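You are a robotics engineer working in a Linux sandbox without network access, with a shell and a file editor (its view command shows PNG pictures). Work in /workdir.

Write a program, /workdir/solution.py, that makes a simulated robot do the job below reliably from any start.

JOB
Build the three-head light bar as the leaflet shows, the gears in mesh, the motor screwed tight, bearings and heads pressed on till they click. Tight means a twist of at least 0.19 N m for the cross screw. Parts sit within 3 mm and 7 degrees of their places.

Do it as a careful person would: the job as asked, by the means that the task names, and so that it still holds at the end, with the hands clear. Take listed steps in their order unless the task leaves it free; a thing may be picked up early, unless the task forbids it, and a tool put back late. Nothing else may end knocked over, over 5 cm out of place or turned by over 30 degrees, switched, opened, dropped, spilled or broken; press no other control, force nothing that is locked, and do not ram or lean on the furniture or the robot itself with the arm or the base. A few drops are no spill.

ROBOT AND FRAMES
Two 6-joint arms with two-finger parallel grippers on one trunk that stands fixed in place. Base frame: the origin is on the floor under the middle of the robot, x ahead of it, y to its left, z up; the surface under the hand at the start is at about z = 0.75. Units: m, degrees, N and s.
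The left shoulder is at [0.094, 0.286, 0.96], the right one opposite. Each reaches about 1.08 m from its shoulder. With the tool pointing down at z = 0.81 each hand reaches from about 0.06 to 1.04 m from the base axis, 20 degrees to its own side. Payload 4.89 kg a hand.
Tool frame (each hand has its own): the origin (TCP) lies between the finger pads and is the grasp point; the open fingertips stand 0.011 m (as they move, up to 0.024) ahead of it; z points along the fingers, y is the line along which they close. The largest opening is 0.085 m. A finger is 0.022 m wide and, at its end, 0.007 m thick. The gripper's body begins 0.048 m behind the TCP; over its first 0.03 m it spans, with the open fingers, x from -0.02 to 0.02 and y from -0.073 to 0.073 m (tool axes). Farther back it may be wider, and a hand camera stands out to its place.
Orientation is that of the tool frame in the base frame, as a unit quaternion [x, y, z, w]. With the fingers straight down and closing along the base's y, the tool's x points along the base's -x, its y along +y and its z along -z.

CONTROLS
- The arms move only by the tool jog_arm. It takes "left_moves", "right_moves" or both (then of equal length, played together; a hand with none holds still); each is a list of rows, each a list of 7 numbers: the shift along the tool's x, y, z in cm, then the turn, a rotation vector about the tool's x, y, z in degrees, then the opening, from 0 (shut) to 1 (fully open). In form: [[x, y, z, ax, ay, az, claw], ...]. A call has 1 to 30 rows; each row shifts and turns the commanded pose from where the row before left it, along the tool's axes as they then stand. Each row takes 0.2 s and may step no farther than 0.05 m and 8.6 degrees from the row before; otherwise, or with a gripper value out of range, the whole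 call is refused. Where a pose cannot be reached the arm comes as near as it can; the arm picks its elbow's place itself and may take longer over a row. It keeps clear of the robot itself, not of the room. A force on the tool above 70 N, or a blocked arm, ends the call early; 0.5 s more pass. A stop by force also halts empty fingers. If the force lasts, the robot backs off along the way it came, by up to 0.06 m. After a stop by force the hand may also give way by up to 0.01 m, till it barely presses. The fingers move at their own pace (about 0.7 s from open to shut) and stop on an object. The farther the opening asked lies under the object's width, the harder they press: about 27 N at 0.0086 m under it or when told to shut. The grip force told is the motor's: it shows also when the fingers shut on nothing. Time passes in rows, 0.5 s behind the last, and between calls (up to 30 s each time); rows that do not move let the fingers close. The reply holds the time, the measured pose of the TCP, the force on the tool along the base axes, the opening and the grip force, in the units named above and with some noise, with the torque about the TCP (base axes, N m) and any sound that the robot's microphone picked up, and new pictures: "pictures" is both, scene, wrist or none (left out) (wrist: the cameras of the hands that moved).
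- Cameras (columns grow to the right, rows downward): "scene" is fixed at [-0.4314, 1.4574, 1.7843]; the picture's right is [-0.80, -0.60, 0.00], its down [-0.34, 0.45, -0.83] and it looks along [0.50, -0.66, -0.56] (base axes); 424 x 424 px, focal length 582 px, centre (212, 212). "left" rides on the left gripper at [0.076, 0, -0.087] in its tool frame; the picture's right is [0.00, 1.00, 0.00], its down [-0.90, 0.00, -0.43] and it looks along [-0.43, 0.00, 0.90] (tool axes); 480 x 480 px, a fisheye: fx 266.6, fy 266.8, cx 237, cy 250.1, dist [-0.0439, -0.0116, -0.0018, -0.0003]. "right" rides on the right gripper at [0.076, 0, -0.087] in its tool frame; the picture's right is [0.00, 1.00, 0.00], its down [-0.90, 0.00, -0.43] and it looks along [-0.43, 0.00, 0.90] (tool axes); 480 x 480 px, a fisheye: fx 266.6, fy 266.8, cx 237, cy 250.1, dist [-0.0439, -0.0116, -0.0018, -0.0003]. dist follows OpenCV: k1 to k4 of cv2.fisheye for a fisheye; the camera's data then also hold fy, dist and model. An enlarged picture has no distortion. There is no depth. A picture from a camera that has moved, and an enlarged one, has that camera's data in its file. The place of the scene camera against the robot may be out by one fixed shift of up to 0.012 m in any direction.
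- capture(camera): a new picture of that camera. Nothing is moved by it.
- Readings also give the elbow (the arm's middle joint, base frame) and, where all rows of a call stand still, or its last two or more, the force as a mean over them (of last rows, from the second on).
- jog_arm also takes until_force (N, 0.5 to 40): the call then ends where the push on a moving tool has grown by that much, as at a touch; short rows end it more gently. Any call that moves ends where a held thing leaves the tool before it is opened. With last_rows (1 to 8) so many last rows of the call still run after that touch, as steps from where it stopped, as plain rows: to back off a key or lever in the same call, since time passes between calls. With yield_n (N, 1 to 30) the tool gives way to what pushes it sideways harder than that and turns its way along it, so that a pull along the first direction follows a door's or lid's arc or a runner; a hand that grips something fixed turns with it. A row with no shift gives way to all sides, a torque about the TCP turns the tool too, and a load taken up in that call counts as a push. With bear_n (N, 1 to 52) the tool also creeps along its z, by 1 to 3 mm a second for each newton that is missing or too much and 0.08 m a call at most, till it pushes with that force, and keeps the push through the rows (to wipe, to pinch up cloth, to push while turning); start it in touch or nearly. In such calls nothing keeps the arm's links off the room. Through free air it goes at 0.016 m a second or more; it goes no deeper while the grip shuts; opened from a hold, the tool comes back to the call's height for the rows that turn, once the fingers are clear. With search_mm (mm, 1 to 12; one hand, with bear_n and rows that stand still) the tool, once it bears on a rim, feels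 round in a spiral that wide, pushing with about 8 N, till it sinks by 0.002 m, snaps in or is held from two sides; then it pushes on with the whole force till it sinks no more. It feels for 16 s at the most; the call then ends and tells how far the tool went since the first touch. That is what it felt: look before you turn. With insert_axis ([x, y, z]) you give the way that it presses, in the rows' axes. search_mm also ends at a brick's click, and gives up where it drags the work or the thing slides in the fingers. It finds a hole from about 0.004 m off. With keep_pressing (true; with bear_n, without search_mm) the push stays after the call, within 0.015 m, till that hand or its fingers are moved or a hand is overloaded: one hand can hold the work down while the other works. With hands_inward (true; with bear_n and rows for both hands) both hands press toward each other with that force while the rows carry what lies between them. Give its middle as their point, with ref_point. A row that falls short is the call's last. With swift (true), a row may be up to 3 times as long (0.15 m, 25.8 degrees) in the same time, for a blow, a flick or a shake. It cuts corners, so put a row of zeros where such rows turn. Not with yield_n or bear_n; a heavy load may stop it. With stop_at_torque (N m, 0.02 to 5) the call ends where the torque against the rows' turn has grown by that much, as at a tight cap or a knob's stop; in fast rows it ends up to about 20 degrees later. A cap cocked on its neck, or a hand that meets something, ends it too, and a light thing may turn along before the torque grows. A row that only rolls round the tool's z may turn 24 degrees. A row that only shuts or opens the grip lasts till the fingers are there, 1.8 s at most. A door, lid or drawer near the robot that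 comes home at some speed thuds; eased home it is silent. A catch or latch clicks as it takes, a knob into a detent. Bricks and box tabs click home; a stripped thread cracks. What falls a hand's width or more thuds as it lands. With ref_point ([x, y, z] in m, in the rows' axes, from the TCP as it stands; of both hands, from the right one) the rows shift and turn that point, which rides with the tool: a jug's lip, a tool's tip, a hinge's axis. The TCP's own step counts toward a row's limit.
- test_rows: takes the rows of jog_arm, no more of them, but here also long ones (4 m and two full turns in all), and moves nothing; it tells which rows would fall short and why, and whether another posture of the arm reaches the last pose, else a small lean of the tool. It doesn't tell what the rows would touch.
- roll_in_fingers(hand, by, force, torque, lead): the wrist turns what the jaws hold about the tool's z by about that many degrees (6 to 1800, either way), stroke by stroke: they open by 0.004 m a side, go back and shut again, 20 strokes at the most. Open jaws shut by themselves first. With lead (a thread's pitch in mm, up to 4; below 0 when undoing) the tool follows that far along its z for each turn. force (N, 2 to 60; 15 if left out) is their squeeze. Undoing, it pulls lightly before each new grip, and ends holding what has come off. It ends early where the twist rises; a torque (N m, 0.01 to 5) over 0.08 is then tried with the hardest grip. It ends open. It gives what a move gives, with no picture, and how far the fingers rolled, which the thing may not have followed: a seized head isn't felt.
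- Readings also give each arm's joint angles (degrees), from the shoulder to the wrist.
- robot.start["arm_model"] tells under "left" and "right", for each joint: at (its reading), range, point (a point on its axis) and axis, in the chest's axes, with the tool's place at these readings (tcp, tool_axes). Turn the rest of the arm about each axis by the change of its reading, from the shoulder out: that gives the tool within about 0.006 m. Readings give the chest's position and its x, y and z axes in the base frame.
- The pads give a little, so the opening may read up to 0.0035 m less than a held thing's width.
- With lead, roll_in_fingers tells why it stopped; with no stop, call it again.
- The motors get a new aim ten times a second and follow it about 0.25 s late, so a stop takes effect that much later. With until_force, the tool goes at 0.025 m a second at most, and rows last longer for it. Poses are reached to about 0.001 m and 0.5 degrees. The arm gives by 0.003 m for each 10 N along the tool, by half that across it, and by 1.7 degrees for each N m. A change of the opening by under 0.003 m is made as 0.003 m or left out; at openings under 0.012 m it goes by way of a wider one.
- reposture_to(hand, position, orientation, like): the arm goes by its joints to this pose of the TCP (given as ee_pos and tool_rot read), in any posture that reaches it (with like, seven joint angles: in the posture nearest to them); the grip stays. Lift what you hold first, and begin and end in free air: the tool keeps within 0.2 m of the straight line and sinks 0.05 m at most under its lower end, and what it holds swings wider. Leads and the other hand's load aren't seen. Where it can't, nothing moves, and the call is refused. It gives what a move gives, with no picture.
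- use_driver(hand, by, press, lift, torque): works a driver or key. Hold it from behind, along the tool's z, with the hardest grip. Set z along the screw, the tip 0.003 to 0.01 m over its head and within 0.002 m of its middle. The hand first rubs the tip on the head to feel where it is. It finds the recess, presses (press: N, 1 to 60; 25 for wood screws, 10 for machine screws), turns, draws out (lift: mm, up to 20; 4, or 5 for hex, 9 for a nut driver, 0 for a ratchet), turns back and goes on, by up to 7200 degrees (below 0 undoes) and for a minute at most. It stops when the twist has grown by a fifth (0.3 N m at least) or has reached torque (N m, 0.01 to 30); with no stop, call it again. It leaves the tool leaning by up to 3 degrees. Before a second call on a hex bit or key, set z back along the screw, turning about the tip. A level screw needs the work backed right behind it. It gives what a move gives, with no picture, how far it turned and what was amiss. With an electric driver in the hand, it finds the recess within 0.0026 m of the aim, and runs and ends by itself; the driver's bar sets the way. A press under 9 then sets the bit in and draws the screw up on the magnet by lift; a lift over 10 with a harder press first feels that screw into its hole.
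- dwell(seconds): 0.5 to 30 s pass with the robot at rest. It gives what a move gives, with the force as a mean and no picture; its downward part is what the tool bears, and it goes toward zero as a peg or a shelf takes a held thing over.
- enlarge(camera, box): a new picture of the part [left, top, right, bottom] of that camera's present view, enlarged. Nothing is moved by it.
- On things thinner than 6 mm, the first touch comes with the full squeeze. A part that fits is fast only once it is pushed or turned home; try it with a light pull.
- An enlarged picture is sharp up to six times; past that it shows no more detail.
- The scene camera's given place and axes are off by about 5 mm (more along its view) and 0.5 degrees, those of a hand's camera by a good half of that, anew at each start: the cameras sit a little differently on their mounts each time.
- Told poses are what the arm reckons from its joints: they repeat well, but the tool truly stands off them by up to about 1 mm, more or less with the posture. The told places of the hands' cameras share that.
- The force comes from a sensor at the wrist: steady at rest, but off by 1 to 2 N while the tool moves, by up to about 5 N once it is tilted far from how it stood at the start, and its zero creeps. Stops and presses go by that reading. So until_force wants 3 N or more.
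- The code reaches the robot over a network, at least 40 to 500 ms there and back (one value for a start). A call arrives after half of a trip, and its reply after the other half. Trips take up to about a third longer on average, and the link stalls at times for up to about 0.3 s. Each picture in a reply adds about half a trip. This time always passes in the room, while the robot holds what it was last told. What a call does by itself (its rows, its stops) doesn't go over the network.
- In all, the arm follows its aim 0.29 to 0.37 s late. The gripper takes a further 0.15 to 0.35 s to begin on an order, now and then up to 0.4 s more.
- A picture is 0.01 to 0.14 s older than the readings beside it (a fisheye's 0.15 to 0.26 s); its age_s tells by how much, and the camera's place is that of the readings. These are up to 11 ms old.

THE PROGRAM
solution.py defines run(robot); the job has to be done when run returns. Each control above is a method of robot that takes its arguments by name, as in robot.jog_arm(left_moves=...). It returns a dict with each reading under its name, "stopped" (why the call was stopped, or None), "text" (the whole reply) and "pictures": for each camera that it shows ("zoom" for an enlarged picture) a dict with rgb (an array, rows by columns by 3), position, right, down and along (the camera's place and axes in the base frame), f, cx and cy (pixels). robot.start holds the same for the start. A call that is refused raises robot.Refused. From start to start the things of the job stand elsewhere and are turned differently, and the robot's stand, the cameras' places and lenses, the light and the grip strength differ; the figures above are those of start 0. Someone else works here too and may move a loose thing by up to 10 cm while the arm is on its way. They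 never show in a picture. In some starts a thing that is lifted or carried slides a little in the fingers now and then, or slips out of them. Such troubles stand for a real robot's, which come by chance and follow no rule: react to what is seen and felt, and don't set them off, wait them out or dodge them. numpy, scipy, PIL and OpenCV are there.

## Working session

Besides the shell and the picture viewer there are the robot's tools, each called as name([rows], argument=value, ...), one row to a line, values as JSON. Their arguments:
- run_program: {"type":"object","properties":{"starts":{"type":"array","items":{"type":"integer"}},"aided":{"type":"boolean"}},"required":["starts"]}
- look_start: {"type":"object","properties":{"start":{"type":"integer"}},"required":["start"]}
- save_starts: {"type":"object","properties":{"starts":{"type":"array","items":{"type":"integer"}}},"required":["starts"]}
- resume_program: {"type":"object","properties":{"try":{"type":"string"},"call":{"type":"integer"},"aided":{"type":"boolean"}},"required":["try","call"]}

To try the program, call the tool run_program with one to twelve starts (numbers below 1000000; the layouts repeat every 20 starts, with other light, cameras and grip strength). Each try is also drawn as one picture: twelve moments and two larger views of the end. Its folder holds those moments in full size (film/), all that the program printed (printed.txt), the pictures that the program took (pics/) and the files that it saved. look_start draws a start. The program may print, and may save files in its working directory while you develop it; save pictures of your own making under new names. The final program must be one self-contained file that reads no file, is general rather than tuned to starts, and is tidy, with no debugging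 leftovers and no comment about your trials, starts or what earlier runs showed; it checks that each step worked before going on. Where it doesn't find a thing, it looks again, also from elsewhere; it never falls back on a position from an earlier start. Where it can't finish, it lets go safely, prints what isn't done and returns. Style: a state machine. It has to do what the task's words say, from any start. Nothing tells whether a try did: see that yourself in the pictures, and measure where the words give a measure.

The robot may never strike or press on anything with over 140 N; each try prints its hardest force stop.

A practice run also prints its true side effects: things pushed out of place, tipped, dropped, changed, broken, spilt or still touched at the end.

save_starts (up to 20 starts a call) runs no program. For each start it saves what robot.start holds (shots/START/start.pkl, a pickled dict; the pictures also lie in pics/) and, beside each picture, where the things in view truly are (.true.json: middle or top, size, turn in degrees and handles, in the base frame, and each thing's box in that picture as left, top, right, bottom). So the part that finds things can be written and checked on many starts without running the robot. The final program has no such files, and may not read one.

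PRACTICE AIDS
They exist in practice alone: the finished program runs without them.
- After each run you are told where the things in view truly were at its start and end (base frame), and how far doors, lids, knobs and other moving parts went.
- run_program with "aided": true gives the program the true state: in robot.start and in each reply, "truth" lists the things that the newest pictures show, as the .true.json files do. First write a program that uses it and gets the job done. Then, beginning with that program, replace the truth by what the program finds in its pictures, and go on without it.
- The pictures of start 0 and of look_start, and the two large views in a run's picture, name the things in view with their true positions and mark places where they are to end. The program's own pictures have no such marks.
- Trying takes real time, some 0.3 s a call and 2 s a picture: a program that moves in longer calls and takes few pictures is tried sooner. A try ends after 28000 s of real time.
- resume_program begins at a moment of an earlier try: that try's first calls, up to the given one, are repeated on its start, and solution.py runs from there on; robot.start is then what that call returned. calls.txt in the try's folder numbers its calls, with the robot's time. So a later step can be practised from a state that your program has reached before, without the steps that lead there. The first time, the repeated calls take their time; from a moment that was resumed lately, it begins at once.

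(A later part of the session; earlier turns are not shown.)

View /workdir/tmp/a.png

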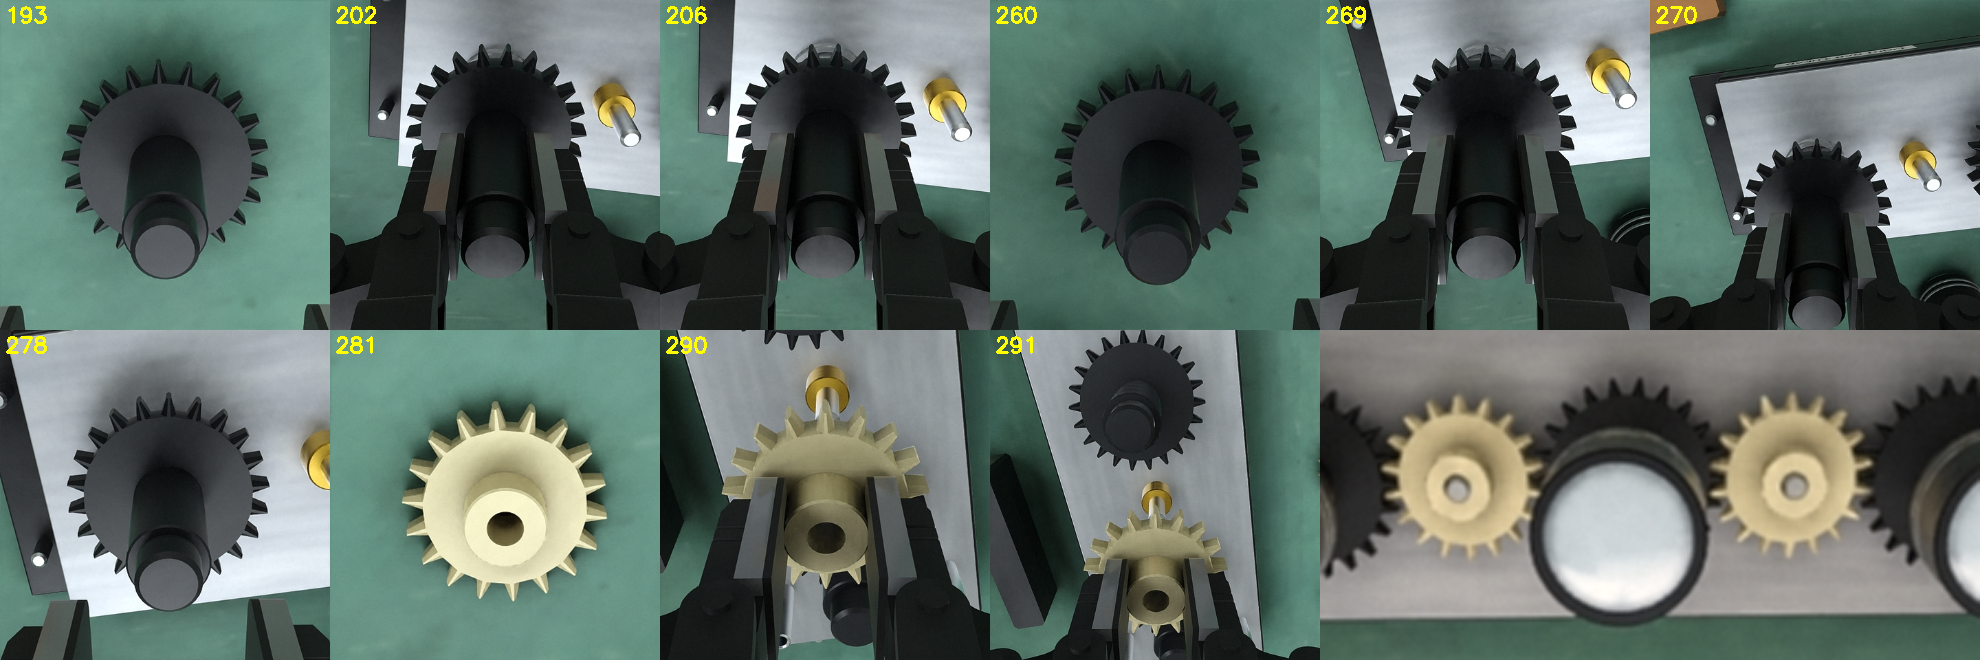

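run_program(starts=[60,81,62,63,64,69,70,72])

```text
start 60: the program ran to its end; ended at 1502 s after 647 calls; force stops 0; side effects: none; picture: runs/031_start60/film.png
truly, at the start (base frame, m): short bar chassis middle [0.563, 0.255, 0.783], turned -89.0 degrees; geared spindle middle [0.81, 0.548, 0.785], turned 124.0 degrees; geared spindle middle [0.439, 0.401, 0.785], turned 64.0 degrees; geared spindle middle [0.42, 0.533, 0.785], turned -135.0 degrees; idler gear middle [0.707, 0.381, 0.76], turned -46.0 degrees; motor sleeve middle [0.444, 0.2, 0.763], turned 49.0 degrees; end block middle [0.718, 0.29, 0.768], turned -57.0 degrees; idler gear middle [0.747, 0.138, 0.76], turned -29.0 degrees; motor sleeve middle [0.758, 0.065, 0.763], turned -44.0 degrees; end block middle [0.67, 0.175, 0.768], turned 2.0 degrees; drive motor middle [0.465, 0.729, 0.772], turned -157.0 degrees; ball bearing middle [0.498, 0.58, 0.756], turned -11.0 degrees; beam head middle [0.422, -0.107, 0.77], turned 120.0 degrees; ball bearing middle [0.735, 0.533, 0.756], turned -36.0 degrees; beam head middle [0.549, -0.04, 0.77], turned -2.0 degrees; ball bearing middle [0.642, 0.726, 0.756], turned -75.0 degrees
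truly, at the end (base frame, m): short bar chassis middle [0.563, 0.255, 0.783], turned -89.0 degrees; geared spindle middle [0.562, 0.341, 0.82], turned 124.0 degrees; geared spindle middle [0.564, 0.237, 0.82], turned 58.0 degrees; geared spindle middle [0.565, 0.134, 0.82], turned -122.0 degrees; idler gear middle [0.563, 0.29, 0.805], turned 31.0 degrees; motor sleeve middle [0.598, 0.385, 0.796], turned 49.0 degrees; end block middle [0.561, 0.429, 0.776], turned -89.0 degrees; idler gear middle [0.564, 0.185, 0.805], turned -29.0 degrees; motor sleeve middle [0.524, 0.384, 0.796], turned -125.0 degrees; end block middle [0.566, 0.082, 0.776], turned 91.0 degrees; drive motor middle [0.562, 0.384, 0.817], turned 91.0 degrees; beam head middle [0.565, 0.134, 0.865], turned 120.0 degrees; beam head middle [0.562, 0.341, 0.865], turned 149.0 degrees; beam head middle [0.564, 0.237, 0.865], turned -26.0 degrees; cross screw middle [0.599, 0.385, 0.809], turned 103.0 degrees; cross screw middle [0.525, 0.384, 0.809], turned 16.0 degrees
done: bearing 1 (it clicked)
done: bearing 2 (it clicked)
done: bearing 3 (it clicked)
done: spindle 1 
done: spindle 2 
done: spindle 3 
done: idler 1 
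done: idler 2 
done: sleeve 1 
done: sleeve 2 
done: motor 1 
done: screw 1 
done: screw 2 
done: screw 1 tight (0.86 N m)
done: screw 2 tight (0.71 N m)
done: driver back in its stand 
done: head 1 (it clicked)
done: head 2 (it clicked)
done: head 3 (it clicked)
done: end block 1 
done: end block 2 
The light bar is built.

start 81: the program ran to its end; ended at 1897 s after 777 calls; force stops 0; side effects: none; picture: runs/031_start81/film.png
truly, at the start (base frame, m): short bar chassis middle [0.445, 0.1, 0.783], turned -90.0 degrees; geared spindle middle [0.534, 0.497, 0.791], turned -98.0 degrees; geared spindle middle [0.525, 0.426, 0.791], turned -73.0 degrees; geared spindle middle [0.74, 0.409, 0.785], turned 68.0 degrees; idler gear middle [0.289, 0.144, 0.76], turned 30.0 degrees; motor sleeve middle [0.539, 0.011, 0.763], turned 73.0 degrees; end block middle [0.524, 0.181, 0.768], turned 4.0 degrees; idler gear middle [0.307, 0.025, 0.76], turned 34.0 degrees; motor sleeve middle [0.366, -0.234, 0.763], turned 19.0 degrees; end block middle [0.619, 0.189, 0.768], turned 155.0 degrees; drive motor middle [0.292, 0.293, 0.772], turned 36.0 degrees; ball bearing middle [0.628, 0.363, 0.756], turned 80.0 degrees; beam head middle [0.468, -0.146, 0.77], turned 99.0 degrees; ball bearing middle [0.312, 0.539, 0.756], turned -112.0 degrees; beam head middle [0.393, -0.361, 0.77], turned -147.0 degrees; ball bearing middle [0.296, 0.413, 0.756], turned -148.0 degrees
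truly, at the end (base frame, m): short bar chassis middle [0.445, 0.1, 0.783], turned -90.0 degrees; geared spindle middle [0.445, 0.185, 0.82], turned -155.0 degrees; geared spindle middle [0.445, -0.021, 0.82], turned -90.0 degrees; geared spindle middle [0.445, 0.082, 0.82], turned 74.0 degrees; idler gear middle [0.445, 0.031, 0.805], turned 30.0 degrees; motor sleeve middle [0.482, 0.23, 0.796], turned 74.0 degrees; end block middle [0.445, -0.073, 0.776], turned 90.0 degrees; idler gear middle [0.445, 0.134, 0.805], turned -50.0 degrees; motor sleeve middle [0.408, 0.229, 0.796], turned 109.0 degrees; end block middle [0.445, 0.274, 0.776], turned 90.0 degrees; drive motor middle [0.445, 0.229, 0.817], turned -90.0 degrees; beam head middle [0.445, 0.082, 0.865], turned 99.0 degrees; beam head middle [0.445, 0.185, 0.865], turned -157.0 degrees; beam head middle [0.445, -0.021, 0.865], turned -146.0 degrees; cross screw middle [0.408, 0.23, 0.809], turned 38.0 degrees; cross screw middle [0.482, 0.23, 0.809], turned 94.0 degrees
done: bearing 1 (it clicked)
done: bearing 2 (it clicked)
done: bearing 3 (it clicked)
done: spindle 1 
done: spindle 2 
done: spindle 3 
done: idler 1 
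done: idler 2 
done: sleeve 1 
done: sleeve 2 
set_down: the left arm stopped: stopped in row 4 (left hand): the held thing left the tool; the commanded pose is now the measured one
done: motor 1 
done: screw 1 
done: screw 2 
done: screw 1 tight (0.78 N m)
done: screw 2 tight (0.78 N m)
done: driver back in its stand 
done: head 1 (it clicked)
done: head 2 (it clicked)
done: head 3 (it clicked)
done: end block 1 
done: end block 2 
The light bar is built.

start 62: the program ran to its end; ended at 1278 s after 627 calls; force stops 0; side effects: none; picture: runs/031_start62/film.png
truly, at the start (base frame, m): short bar chassis middle [0.545, 0.05, 0.783], turned -90.0 degrees; geared spindle middle [0.637, 0.541, 0.785], turned -17.0 degrees; geared spindle middle [0.709, 0.165, 0.785], turned -109.0 degrees; geared spindle middle [0.66, 0.278, 0.791], turned -40.0 degrees; idler gear middle [0.383, 0.291, 0.76], turned -158.0 degrees; motor sleeve middle [0.426, -0.271, 0.763], turned 174.0 degrees; end block middle [0.723, 0.046, 0.768], turned 95.0 degrees; idler gear middle [0.391, 0.106, 0.76], turned -62.0 degrees; motor sleeve middle [0.421, -0.212, 0.763], turned 148.0 degrees; end block middle [0.729, -0.045, 0.768], turned 161.0 degrees; drive motor middle [0.443, 0.391, 0.772], turned 86.0 degrees; ball bearing middle [0.737, 0.344, 0.756], turned 168.0 degrees; beam head middle [0.534, -0.214, 0.77], turned -125.0 degrees; ball bearing middle [0.461, 0.294, 0.756], turned -149.0 degrees; beam head middle [0.39, -0.462, 0.77], turned -151.0 degrees; ball bearing middle [0.446, 0.233, 0.756], turned -2.0 degrees
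truly, at the end (base frame, m): short bar chassis middle [0.545, 0.05, 0.783], turned -90.0 degrees; geared spindle middle [0.545, -0.071, 0.82], turned -24.0 degrees; geared spindle middle [0.545, 0.032, 0.82], turned -106.0 degrees; geared spindle middle [0.545, 0.135, 0.82], turned -41.0 degrees; idler gear middle [0.545, -0.02, 0.805], turned 170.0 degrees; motor sleeve middle [0.508, 0.179, 0.796], turned 124.0 degrees; end block middle [0.545, -0.123, 0.776], turned 89.0 degrees; idler gear middle [0.545, 0.084, 0.805], turned -130.0 degrees; motor sleeve middle [0.582, 0.18, 0.796], turned 147.0 degrees; end block middle [0.545, 0.224, 0.776], turned 90.0 degrees; drive motor middle [0.545, 0.18, 0.817], turned -91.0 degrees; beam head middle [0.545, 0.135, 0.865], turned 115.0 degrees; beam head middle [0.545, -0.071, 0.865], turned -101.0 degrees; beam head middle [0.545, 0.032, 0.865], turned 98.0 degrees; cross screw middle [0.508, 0.18, 0.809], turned -45.0 degrees; cross screw middle [0.582, 0.18, 0.809], turned -175.0 degrees
done: bearing 1 (it clicked)
done: bearing 2 (it clicked)
done: bearing 3 (it clicked)
done: spindle 1 
done: spindle 2 
done: spindle 3 
done: idler 1 
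done: idler 2 
done: sleeve 1 
done: sleeve 2 
done: motor 1 
done: screw 1 
done: screw 2 
done: screw 1 tight (0.82 N m)
done: screw 2 tight (0.68 N m)
done: driver back in its stand 
done: head 1 (it clicked)
done: head 2 (it clicked)
done: head 3 (it clicked)
done: end block 1 
done: end block 2 
The light bar is built.

start 63: the program ran to its end; ended at 1664 s after 794 calls; force stops 0; side effects: none; picture: runs/031_start63/film.png
truly, at the start (base frame, m): short bar chassis middle [0.595, 0.01, 0.783], turned -89.0 degrees; geared spindle middle [0.785, 0.356, 0.785], turned 163.0 degrees; geared spindle middle [0.53, 0.519, 0.785], turned -3.0 degrees; geared spindle middle [0.67, 0.318, 0.791], turned -45.0 degrees; idler gear middle [0.54, 0.329, 0.76], turned 6.0 degrees; motor sleeve middle [0.479, 0.22, 0.763], turned 17.0 degrees; end block middle [0.753, -0.006, 0.768], turned -105.0 degrees; idler gear middle [0.404, 0.041, 0.76], turned 84.0 degrees; motor sleeve middle [0.424, 0.176, 0.763], turned 132.0 degrees; end block middle [0.729, -0.096, 0.768], turned 56.0 degrees; drive motor middle [0.752, 0.129, 0.772], turned -43.0 degrees; ball bearing middle [0.722, 0.05, 0.756], turned -172.0 degrees; beam head middle [0.492, 0.044, 0.77], turned -112.0 degrees; ball bearing middle [0.597, 0.404, 0.756], turned -131.0 degrees; beam head middle [0.65, -0.486, 0.77], turned 109.0 degrees; ball bearing middle [0.473, 0.408, 0.756], turned 73.0 degrees
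truly, at the end (base frame, m): short bar chassis middle [0.595, 0.01, 0.783], turned -89.0 degrees; geared spindle middle [0.598, -0.112, 0.82], turned 157.0 degrees; geared spindle middle [0.596, -0.008, 0.82], turned -154.0 degrees; geared spindle middle [0.594, 0.095, 0.82], turned -41.0 degrees; idler gear middle [0.596, -0.06, 0.805], turned -9.0 degrees; motor sleeve middle [0.63, 0.14, 0.796], turned 18.0 degrees; end block middle [0.592, 0.183, 0.776], turned -89.0 degrees; idler gear middle [0.595, 0.043, 0.805], turned 171.0 degrees; motor sleeve middle [0.556, 0.138, 0.796], turned 74.0 degrees; end block middle [0.598, -0.164, 0.776], turned -90.0 degrees; drive motor middle [0.594, 0.139, 0.817], turned -89.0 degrees; beam head middle [0.594, 0.095, 0.865], turned -160.0 degrees; beam head middle [0.596, -0.008, 0.865], turned 170.0 degrees; beam head middle [0.598, -0.112, 0.865], turned 157.0 degrees; cross screw middle [0.63, 0.14, 0.809], turned 35.0 degrees; cross screw middle [0.556, 0.139, 0.809], turned 175.0 degrees
done: bearing 1 (it clicked)
done: bearing 2 (it clicked)
done: bearing 3 (it clicked)
done: spindle 1 
fetch: something has been moved near the spindle
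align: the left arm stopped: stopped in row 7 (left hand): the held thing left the tool; the commanded pose is now the measured one
done: spindle 2 
done: spindle 3 
done: idler 1 
done: idler 2 
done: sleeve 1 
done: sleeve 2 
done: motor 1 
done: screw 1 
done: screw 2 
done: screw 1 tight (0.75 N m)
done: screw 2 tight (0.63 N m)
done: driver back in its stand 
fetch: the left arm stopped: stopped in row 3 (left hand): the held thing left the tool; the commanded pose is now the measured one
done: head 1 (it clicked)
done: head 2 (it clicked)
done: head 3 (it clicked)
done: end block 1 
done: end block 2 
The light bar is built.

start 64: the program ran to its end; ended at 1638 s after 711 calls; force stops 0; side effects: none; picture: runs/031_start64/film.png
truly, at the start (base frame, m): short bar chassis middle [0.555, 0.183, 0.783], turned -89.0 degrees; geared spindle middle [0.376, 0.502, 0.785], turned -78.0 degrees; geared spindle middle [0.735, 0.672, 0.785], turned -2.0 degrees; geared spindle middle [0.821, 0.513, 0.785], turned -12.0 degrees; idler gear middle [0.423, 0.35, 0.76], turned 169.0 degrees; motor sleeve middle [0.659, 0.2, 0.763], turned 126.0 degrees; end block middle [0.71, 0.273, 0.768], turned -85.0 degrees; idler gear middle [0.366, 0.268, 0.76], turned -166.0 degrees; motor sleeve middle [0.364, 0.065, 0.763], turned 19.0 degrees; end block middle [0.734, 0.129, 0.768], turned 33.0 degrees; drive motor middle [0.485, 0.538, 0.772], turned -64.0 degrees; ball bearing middle [0.718, 0.355, 0.756], turned 104.0 degrees; beam head middle [0.444, 0.226, 0.77], turned 176.0 degrees; ball bearing middle [0.731, 0.483, 0.756], turned -62.0 degrees; beam head middle [0.507, -0.278, 0.77], turned -115.0 degrees; ball bearing middle [0.45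, 0.415, 0.756], turned -50.0 degrees
truly, at the end (base frame, m): short bar chassis middle [0.555, 0.183, 0.783], turned -89.0 degrees; geared spindle middle [0.553, 0.269, 0.82], turned -72.0 degrees; geared spindle middle [0.555, 0.166, 0.82], turned -7.0 degrees; geared spindle middle [0.558, 0.062, 0.82], turned -7.0 degrees; idler gear middle [0.554, 0.217, 0.805], turned -108.0 degrees; motor sleeve middle [0.588, 0.314, 0.796], turned 129.0 degrees; end block middle [0.55, 0.357, 0.776], turned -88.0 degrees; idler gear middle [0.557, 0.113, 0.805], turned -168.0 degrees; motor sleeve middle [0.515, 0.312, 0.796], turned -70.0 degrees; end block middle [0.559, 0.01, 0.776], turned 91.0 degrees; drive motor middle [0.551, 0.312, 0.817], turned 91.0 degrees; beam head middle [0.555, 0.166, 0.865], turned 178.0 degrees; beam head middle [0.553, 0.269, 0.865], turned -74.0 degrees; beam head middle [0.558, 0.062, 0.865], turned -96.0 degrees; cross screw middle [0.589, 0.314, 0.809], turned -109.0 degrees; cross screw middle [0.515, 0.312, 0.809], turned 7.0 degrees
done: bearing 1 (it clicked)
done: bearing 2 (it clicked)
done: bearing 3 (it clicked)
done: spindle 1 
done: spindle 2 
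done: spindle 3 
done: idler 1 
done: idler 2 
done: sleeve 1 
done: sleeve 2 
align: the left arm stopped: stopped in row 9 (left hand): the held thing left the tool; the commanded pose is now the measured one
done: motor 1 
done: screw 1 
done: screw 2 
done: screw 1 tight (0.66 N m)
done: screw 2 tight (0.63 N m)
done: driver back in its stand 
done: head 1 (it clicked)
done: head 2 (it clicked)
done: head 3 (it clicked)
done: end block 1 
done: end block 2 
The light bar is built.

start 69: the program ran to its end; ended at 1438 s after 695 calls; force stops 0; side effects: none; picture: runs/031_start69/film.png
truly, at the start (base frame, m): short bar chassis middle [0.495, 0.138, 0.783], turned -90.0 degrees; geared spindle middle [0.383, 0.584, 0.785], turned 92.0 degrees; geared spindle middle [0.753, 0.405, 0.785], turned -3.0 degrees; geared spindle middle [0.654, 0.24, 0.785], turned -169.0 degrees; idler gear middle [0.347, 0.056, 0.76], turned 57.0 degrees; motor sleeve middle [0.611, 0.064, 0.763], turned -98.0 degrees; end block middle [0.414, -0.034, 0.768], turned 178.0 degrees; idler gear middle [0.372, 0.238, 0.76], turned 33.0 degrees; motor sleeve middle [0.635, 0.168, 0.763], turned 71.0 degrees; end block middle [0.682, 0.013, 0.768], turned 162.0 degrees; drive motor middle [0.359, 0.457, 0.772], turned -145.0 degrees; ball bearing middle [0.754, 0.488, 0.756], turned -121.0 degrees; beam head middle [0.517, -0.095, 0.77], turned 3.0 degrees; ball bearing middle [0.708, 0.565, 0.756], turned -30.0 degrees; beam head middle [0.512, -0.263, 0.77], turned -167.0 degrees; ball bearing middle [0.441, 0.381, 0.756], turned -73.0 degrees
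truly, at the end (base frame, m): short bar chassis middle [0.495, 0.138, 0.783], turned -90.0 degrees; geared spindle middle [0.495, 0.016, 0.82], turned 107.0 degrees; geared spindle middle [0.495, 0.223, 0.82], turned -8.0 degrees; geared spindle middle [0.495, 0.119, 0.82], turned -172.0 degrees; idler gear middle [0.495, 0.068, 0.805], turned 70.0 degrees; motor sleeve middle [0.458, 0.267, 0.796], turned 162.0 degrees; end block middle [0.495, -0.036, 0.776], turned -90.0 degrees; idler gear middle [0.495, 0.171, 0.805], turned 110.0 degrees; motor sleeve middle [0.532, 0.267, 0.796], turned 72.0 degrees; end block middle [0.495, 0.311, 0.776], turned 90.0 degrees; drive motor middle [0.495, 0.267, 0.817], turned 91.0 degrees; beam head middle [0.495, 0.016, 0.865], turned 3.0 degrees; beam head middle [0.495, 0.223, 0.865], turned -147.0 degrees; beam head middle [0.495, 0.119, 0.865], turned -24.0 degrees; cross screw middle [0.532, 0.267, 0.809], turned -156.0 degrees; cross screw middle [0.458, 0.267, 0.809], turned -123.0 degrees
done: bearing 1 (it clicked)
done: bearing 2 (it clicked)
done: bearing 3 (it clicked)
done: spindle 1 
done: spindle 2 
done: spindle 3 
done: idler 1 
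done: idler 2 
done: sleeve 1 
done: sleeve 2 
done: motor 1 
done: screw 1 
done: screw 2 
done: screw 1 tight (0.75 N m)
tighten: the screw is not tight yet
done: screw 2 tight (0.86 N m)
done: driver back in its stand 
done: head 1 (it clicked)
done: head 2 (it clicked)
done: head 3 (it clicked)
done: end block 1 
done: end block 2 
The light bar is built.

start 70: the program ran to its end; ended at 1476 s after 715 calls; force stops 0; side effects: none; picture: runs/031_start70/film.png
truly, at the start (base frame, m): short bar chassis middle [0.488, 0.163, 0.783], turned -87.0 degrees; geared spindle middle [0.423, 0.568, 0.785], turned -93.0 degrees; geared spindle middle [0.793, 0.4, 0.785], turned -144.0 degrees; geared spindle middle [0.519, 0.532, 0.785], turned -144.0 degrees; idler gear middle [0.482, 0.439, 0.76], turned 108.0 degrees; motor sleeve middle [0.398, 0.076, 0.763], turned -7.0 degrees; end block middle [0.674, 0.278, 0.768], turned 132.0 degrees; idler gear middle [0.337, 0.208, 0.76], turned 116.0 degrees; motor sleeve middle [0.579, 0.278, 0.763], turned -99.0 degrees; end block middle [0.632, 0.15, 0.768], turned -58.0 degrees; drive motor middle [0.352, 0.447, 0.772], turned 92.0 degrees; ball bearing middle [0.691, 0.423, 0.756], turned -50.0 degrees; beam head middle [0.652, 0.067, 0.77], turned 165.0 degrees; ball bearing middle [0.684, 0.371, 0.756], turned -107.0 degrees; beam head middle [0.426, -0.233, 0.77], turned 20.0 degrees; ball bearing middle [0.596, 0.614, 0.756], turned 139.0 degrees
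truly, at the end (base frame, m): short bar chassis middle [0.488, 0.163, 0.783], turned -87.0 degrees; geared spindle middle [0.494, 0.042, 0.82], turned -104.0 degrees; geared spindle middle [0.489, 0.145, 0.82], turned 93.0 degrees; geared spindle middle [0.484, 0.249, 0.82], turned -153.0 degrees; idler gear middle [0.492, 0.094, 0.805], turned 112.0 degrees; motor sleeve middle [0.445, 0.291, 0.796], turned 85.0 degrees; end block middle [0.48, 0.337, 0.776], turned 93.0 degrees; idler gear middle [0.486, 0.197, 0.805], turned 33.0 degrees; motor sleeve middle [0.519, 0.294, 0.796], turned -96.0 degrees; end block middle [0.496, -0.01, 0.776], turned -87.0 degrees; drive motor middle [0.481, 0.293, 0.817], turned -88.0 degrees; beam head middle [0.484, 0.249, 0.865], turned 38.0 degrees; beam head middle [0.489, 0.145, 0.865], turned 23.0 degrees; beam head middle [0.494, 0.042, 0.865], turned -17.0 degrees; cross screw middle [0.519, 0.295, 0.809], turned -171.0 degrees; cross screw middle [0.445, 0.291, 0.809], turned 23.0 degrees
done: bearing 1 (it clicked)
done: bearing 2 (it clicked)
done: bearing 3 (it clicked)
done: spindle 1 
fetch: the spindle is not where it was
done: spindle 2 
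done: spindle 3 
done: idler 1 
done: idler 2 
done: sleeve 1 
done: sleeve 2 
done: motor 1 
done: screw 1 
done: screw 2 
done: screw 1 tight (0.71 N m)
done: screw 2 tight (0.78 N m)
done: driver back in its stand 
done: head 1 (it clicked)
done: head 2 (it clicked)
done: head 3 (it clicked)
done: end block 1 
done: end block 2 
The light bar is built.

start 72: the program ran to its end; ended at 2642 s after 987 calls; force stops 0; side effects: none; picture: runs/031_start72/film.png
truly, at the start (base frame, m): short bar chassis middle [0.592, 0.19, 0.783], turned -94.0 degrees; geared spindle middle [0.884, 0.461, 0.785], turned -27.0 degrees; geared spindle middle [0.687, 0.539, 0.791], turned -67.0 degrees; geared spindle middle [0.773, 0.44, 0.785], turned -69.0 degrees; idler gear middle [0.589, 0.446, 0.76], turned -92.0 degrees; motor sleeve middle [0.43, 0.4, 0.763], turned -86.0 degrees; end block middle [0.777, 0.305, 0.768], turned -58.0 degrees; idler gear middle [0.451, 0.3, 0.76], turned 131.0 degrees; motor sleeve middle [0.684, -0.032, 0.763], turned -83.0 degrees; end block middle [0.754, 0.14, 0.768], turned -2.0 degrees; drive motor middle [0.502, 0.473, 0.772], turned 166.0 degrees; ball bearing middle [0.493, 0.135, 0.756], turned -173.0 degrees; beam head middle [0.81, 0.181, 0.77], turned -85.0 degrees; ball bearing middle [0.526, 0.585, 0.756], turned -100.0 degrees; beam head middle [0.626, -0.184, 0.77], turned 112.0 degrees; ball bearing middle [0.579, 0.666, 0.756], turned -12.0 degrees
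truly, at the end (base frame, m): short bar chassis middle [0.592, 0.19, 0.783], turned -94.0 degrees; geared spindle middle [0.591, 0.172, 0.82], turned -28.0 degrees; geared spindle middle [0.599, 0.275, 0.82], turned -62.0 degrees; geared spindle middle [0.584, 0.069, 0.82], turned -62.0 degrees; idler gear middle [0.588, 0.121, 0.805], turned -97.0 degrees; motor sleeve middle [0.565, 0.322, 0.796], turned 0.0 degrees; end block middle [0.605, 0.364, 0.776], turned -94.0 degrees; idler gear middle [0.595, 0.224, 0.805], turned 43.0 degrees; motor sleeve middle [0.639, 0.316, 0.796], turned -87.0 degrees; end block middle [0.75, 0.181, 0.802], turned -18.0 degrees; drive motor middle [0.602, 0.319, 0.817], turned 86.0 degrees; beam head middle [0.599, 0.275, 0.865], turned -140.0 degrees; beam head middle [0.591, 0.172, 0.865], turned 75.0 degrees; beam head middle [0.584, 0.069, 0.865], turned 139.0 degrees; cross screw middle [0.639, 0.317, 0.809], turned 102.0 degrees
done: bearing 1 (it clicked)
done: bearing 2 (it clicked)
done: bearing 3 (it clicked)
done: spindle 1 
done: spindle 2 
done: spindle 3 
done: idler 1 
done: idler 2 
done: sleeve 1 
done: sleeve 2 
align: the left arm stopped: stopped in row 5 (left hand): the held thing left the tool; the commanded pose is now the measured one
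done: motor 1 
done: screw 1 
done: screw 2 
done: screw 1 tight (0.74 N m)
done: screw 2 tight (0.70 N m)
done: driver back in its stand 
done: head 1 (it clicked)
align: the left arm stopped: stopped in row 4 (left hand): the held thing left the tool; the commanded pose is now the measured one
done: head 2 (it clicked)
done: head 3 (it clicked)
done: end block 1 
align: the left arm stopped: stopped in row 6 (left hand): the held thing left the tool; the commanded pose is now the measured one
choose: no end block is in sight
choose: no end block is in sight
choose: no end block is in sight
choose: no end block is in sight
Not done: end block 2
```

```bash
cd /workdir && cp solution.py tmp/final_031.py; grep -n 'enlarge\|capture' runs/031_start72/calls.txt | tail -150 | awk '{printf "%s%s ", substr($4,1,1), $2}' | cut -c1-1500; echo; ls runs/031_start72/pics/*.png | xargs -n1 basename | sort -n | tail -135 | head -45 | tr '\n' ' '; cat runs/031_start72/pics/$(ls runs/031_start72/pics | grep zoom.json | sort -n | tail -1)
```

```text
e1291.6 c1313.0 e1313.5 e1329.6 e1330.0 e1355.8 c1361.8 e1362.3 c1388.4 c1392.1 c1395.7 c1399.5 c1403.2 c1406.8 c1410.4 c1414.0 c1417.5 c1430.6 c1434.3 c1437.5 c1440.9 c1444.5 c1448.2 c1452.0 c1455.6 c1459.2 e1485.5 e1503.2 e1503.5 e1527.5 c1532.5 e1532.9 e1546.9 e1547.3 e1572.0 c1577.3 e1577.8 e1591.7 e1592.0 e1614.2 c1620.0 e1620.5 c1645.5 c1649.1 c1652.7 c1656.6 c1660.3 c1663.9 c1667.8 c1671.4 c1674.8 c1687.2 c1690.9 c1694.1 c1697.5 c1700.9 c1704.6 c1708.2 c1711.9 c1715.5 e1740.5 e1746.3 e1752.3 e1791.7 e1797.3 e1803.0 e1842.3 e1848.0 e1853.8 c1893.7 c1897.3 c1901.0 c1904.6 c1908.3 c1911.9 c1915.7 c1919.3 c1922.8 c1935.2 c1938.8 c1942.1 c1945.5 c1948.9 c1952.6 c1956.4 c1960.0 c1963.7 e1989.2 e1995.3 e2001.4 e2040.7 e2046.3 e2052.2 e2091.6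 e2097.2 e2103.1 c2142.8 c2146.4 c2150.0 c2153.8 c2157.5 c2161.1 c2164.9 c2168.6 c2172.0 c2184.4 c2188.1 c2191.3 c2194.7 c2198.1 c2201.8 c2205.5 c2209.1 c2212.8 e2240.1 e2246.1 e2252.2 e2291.5 e2297.3 e2303.2 e2342.5 e2348.1 e2354.0 c2393.7 c2397.3 c2400.9 c2404.7 c2408.4 c2412.0 c2415.9 c2419.5 c2422.9 c2435.3 c2438.9 c2442.1 c2445.6 c2449.0 c2452.7 c2456.3 c2459.9 c2463.6 e2489.0 e2494.8 e2500.8 e2540.1 e2545.8 e2551.5 e2590.8 e2596.5 e2602.3 

691_left.png 693_left.png 696_right.png 698_right.png 700_right.png 702_right.png 704_right.png 706_right.png 708_right.png 710_right.png 712_right.png 717_zoom.png 725_zoom.png 726_zoom.png 740_zoom.png 742_left.png 743_zoom.png 749_zoom.png 750_zoom.png 766_zoom.png 768_left.png 769_zoom.png 775_zoom.png 776_zoom.png 788_zoom.png 790_left.png 791_zoom.png 804_left.png 806_left.png 808_left.png 810_left.png 812_left.png 814_left.png 816_left.png 818_left.png 820_left.png 823_right.png 825_right.png 827_right.png 829_right.png 831_right.png 833_right.png 835_right.png 837_right.png 839_right.png {"position": [0.6542, 0.2289, 1.0164], "right": [-0.8399, -0.5426, 0.0054], "down": [-0.4859, 0.7565, 0.4378], "along": [-0.2417, 0.3651, -0.899], "f": 534.2, "cx": 234.4, "cy": 284.3, "age_s": 0.254}
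```

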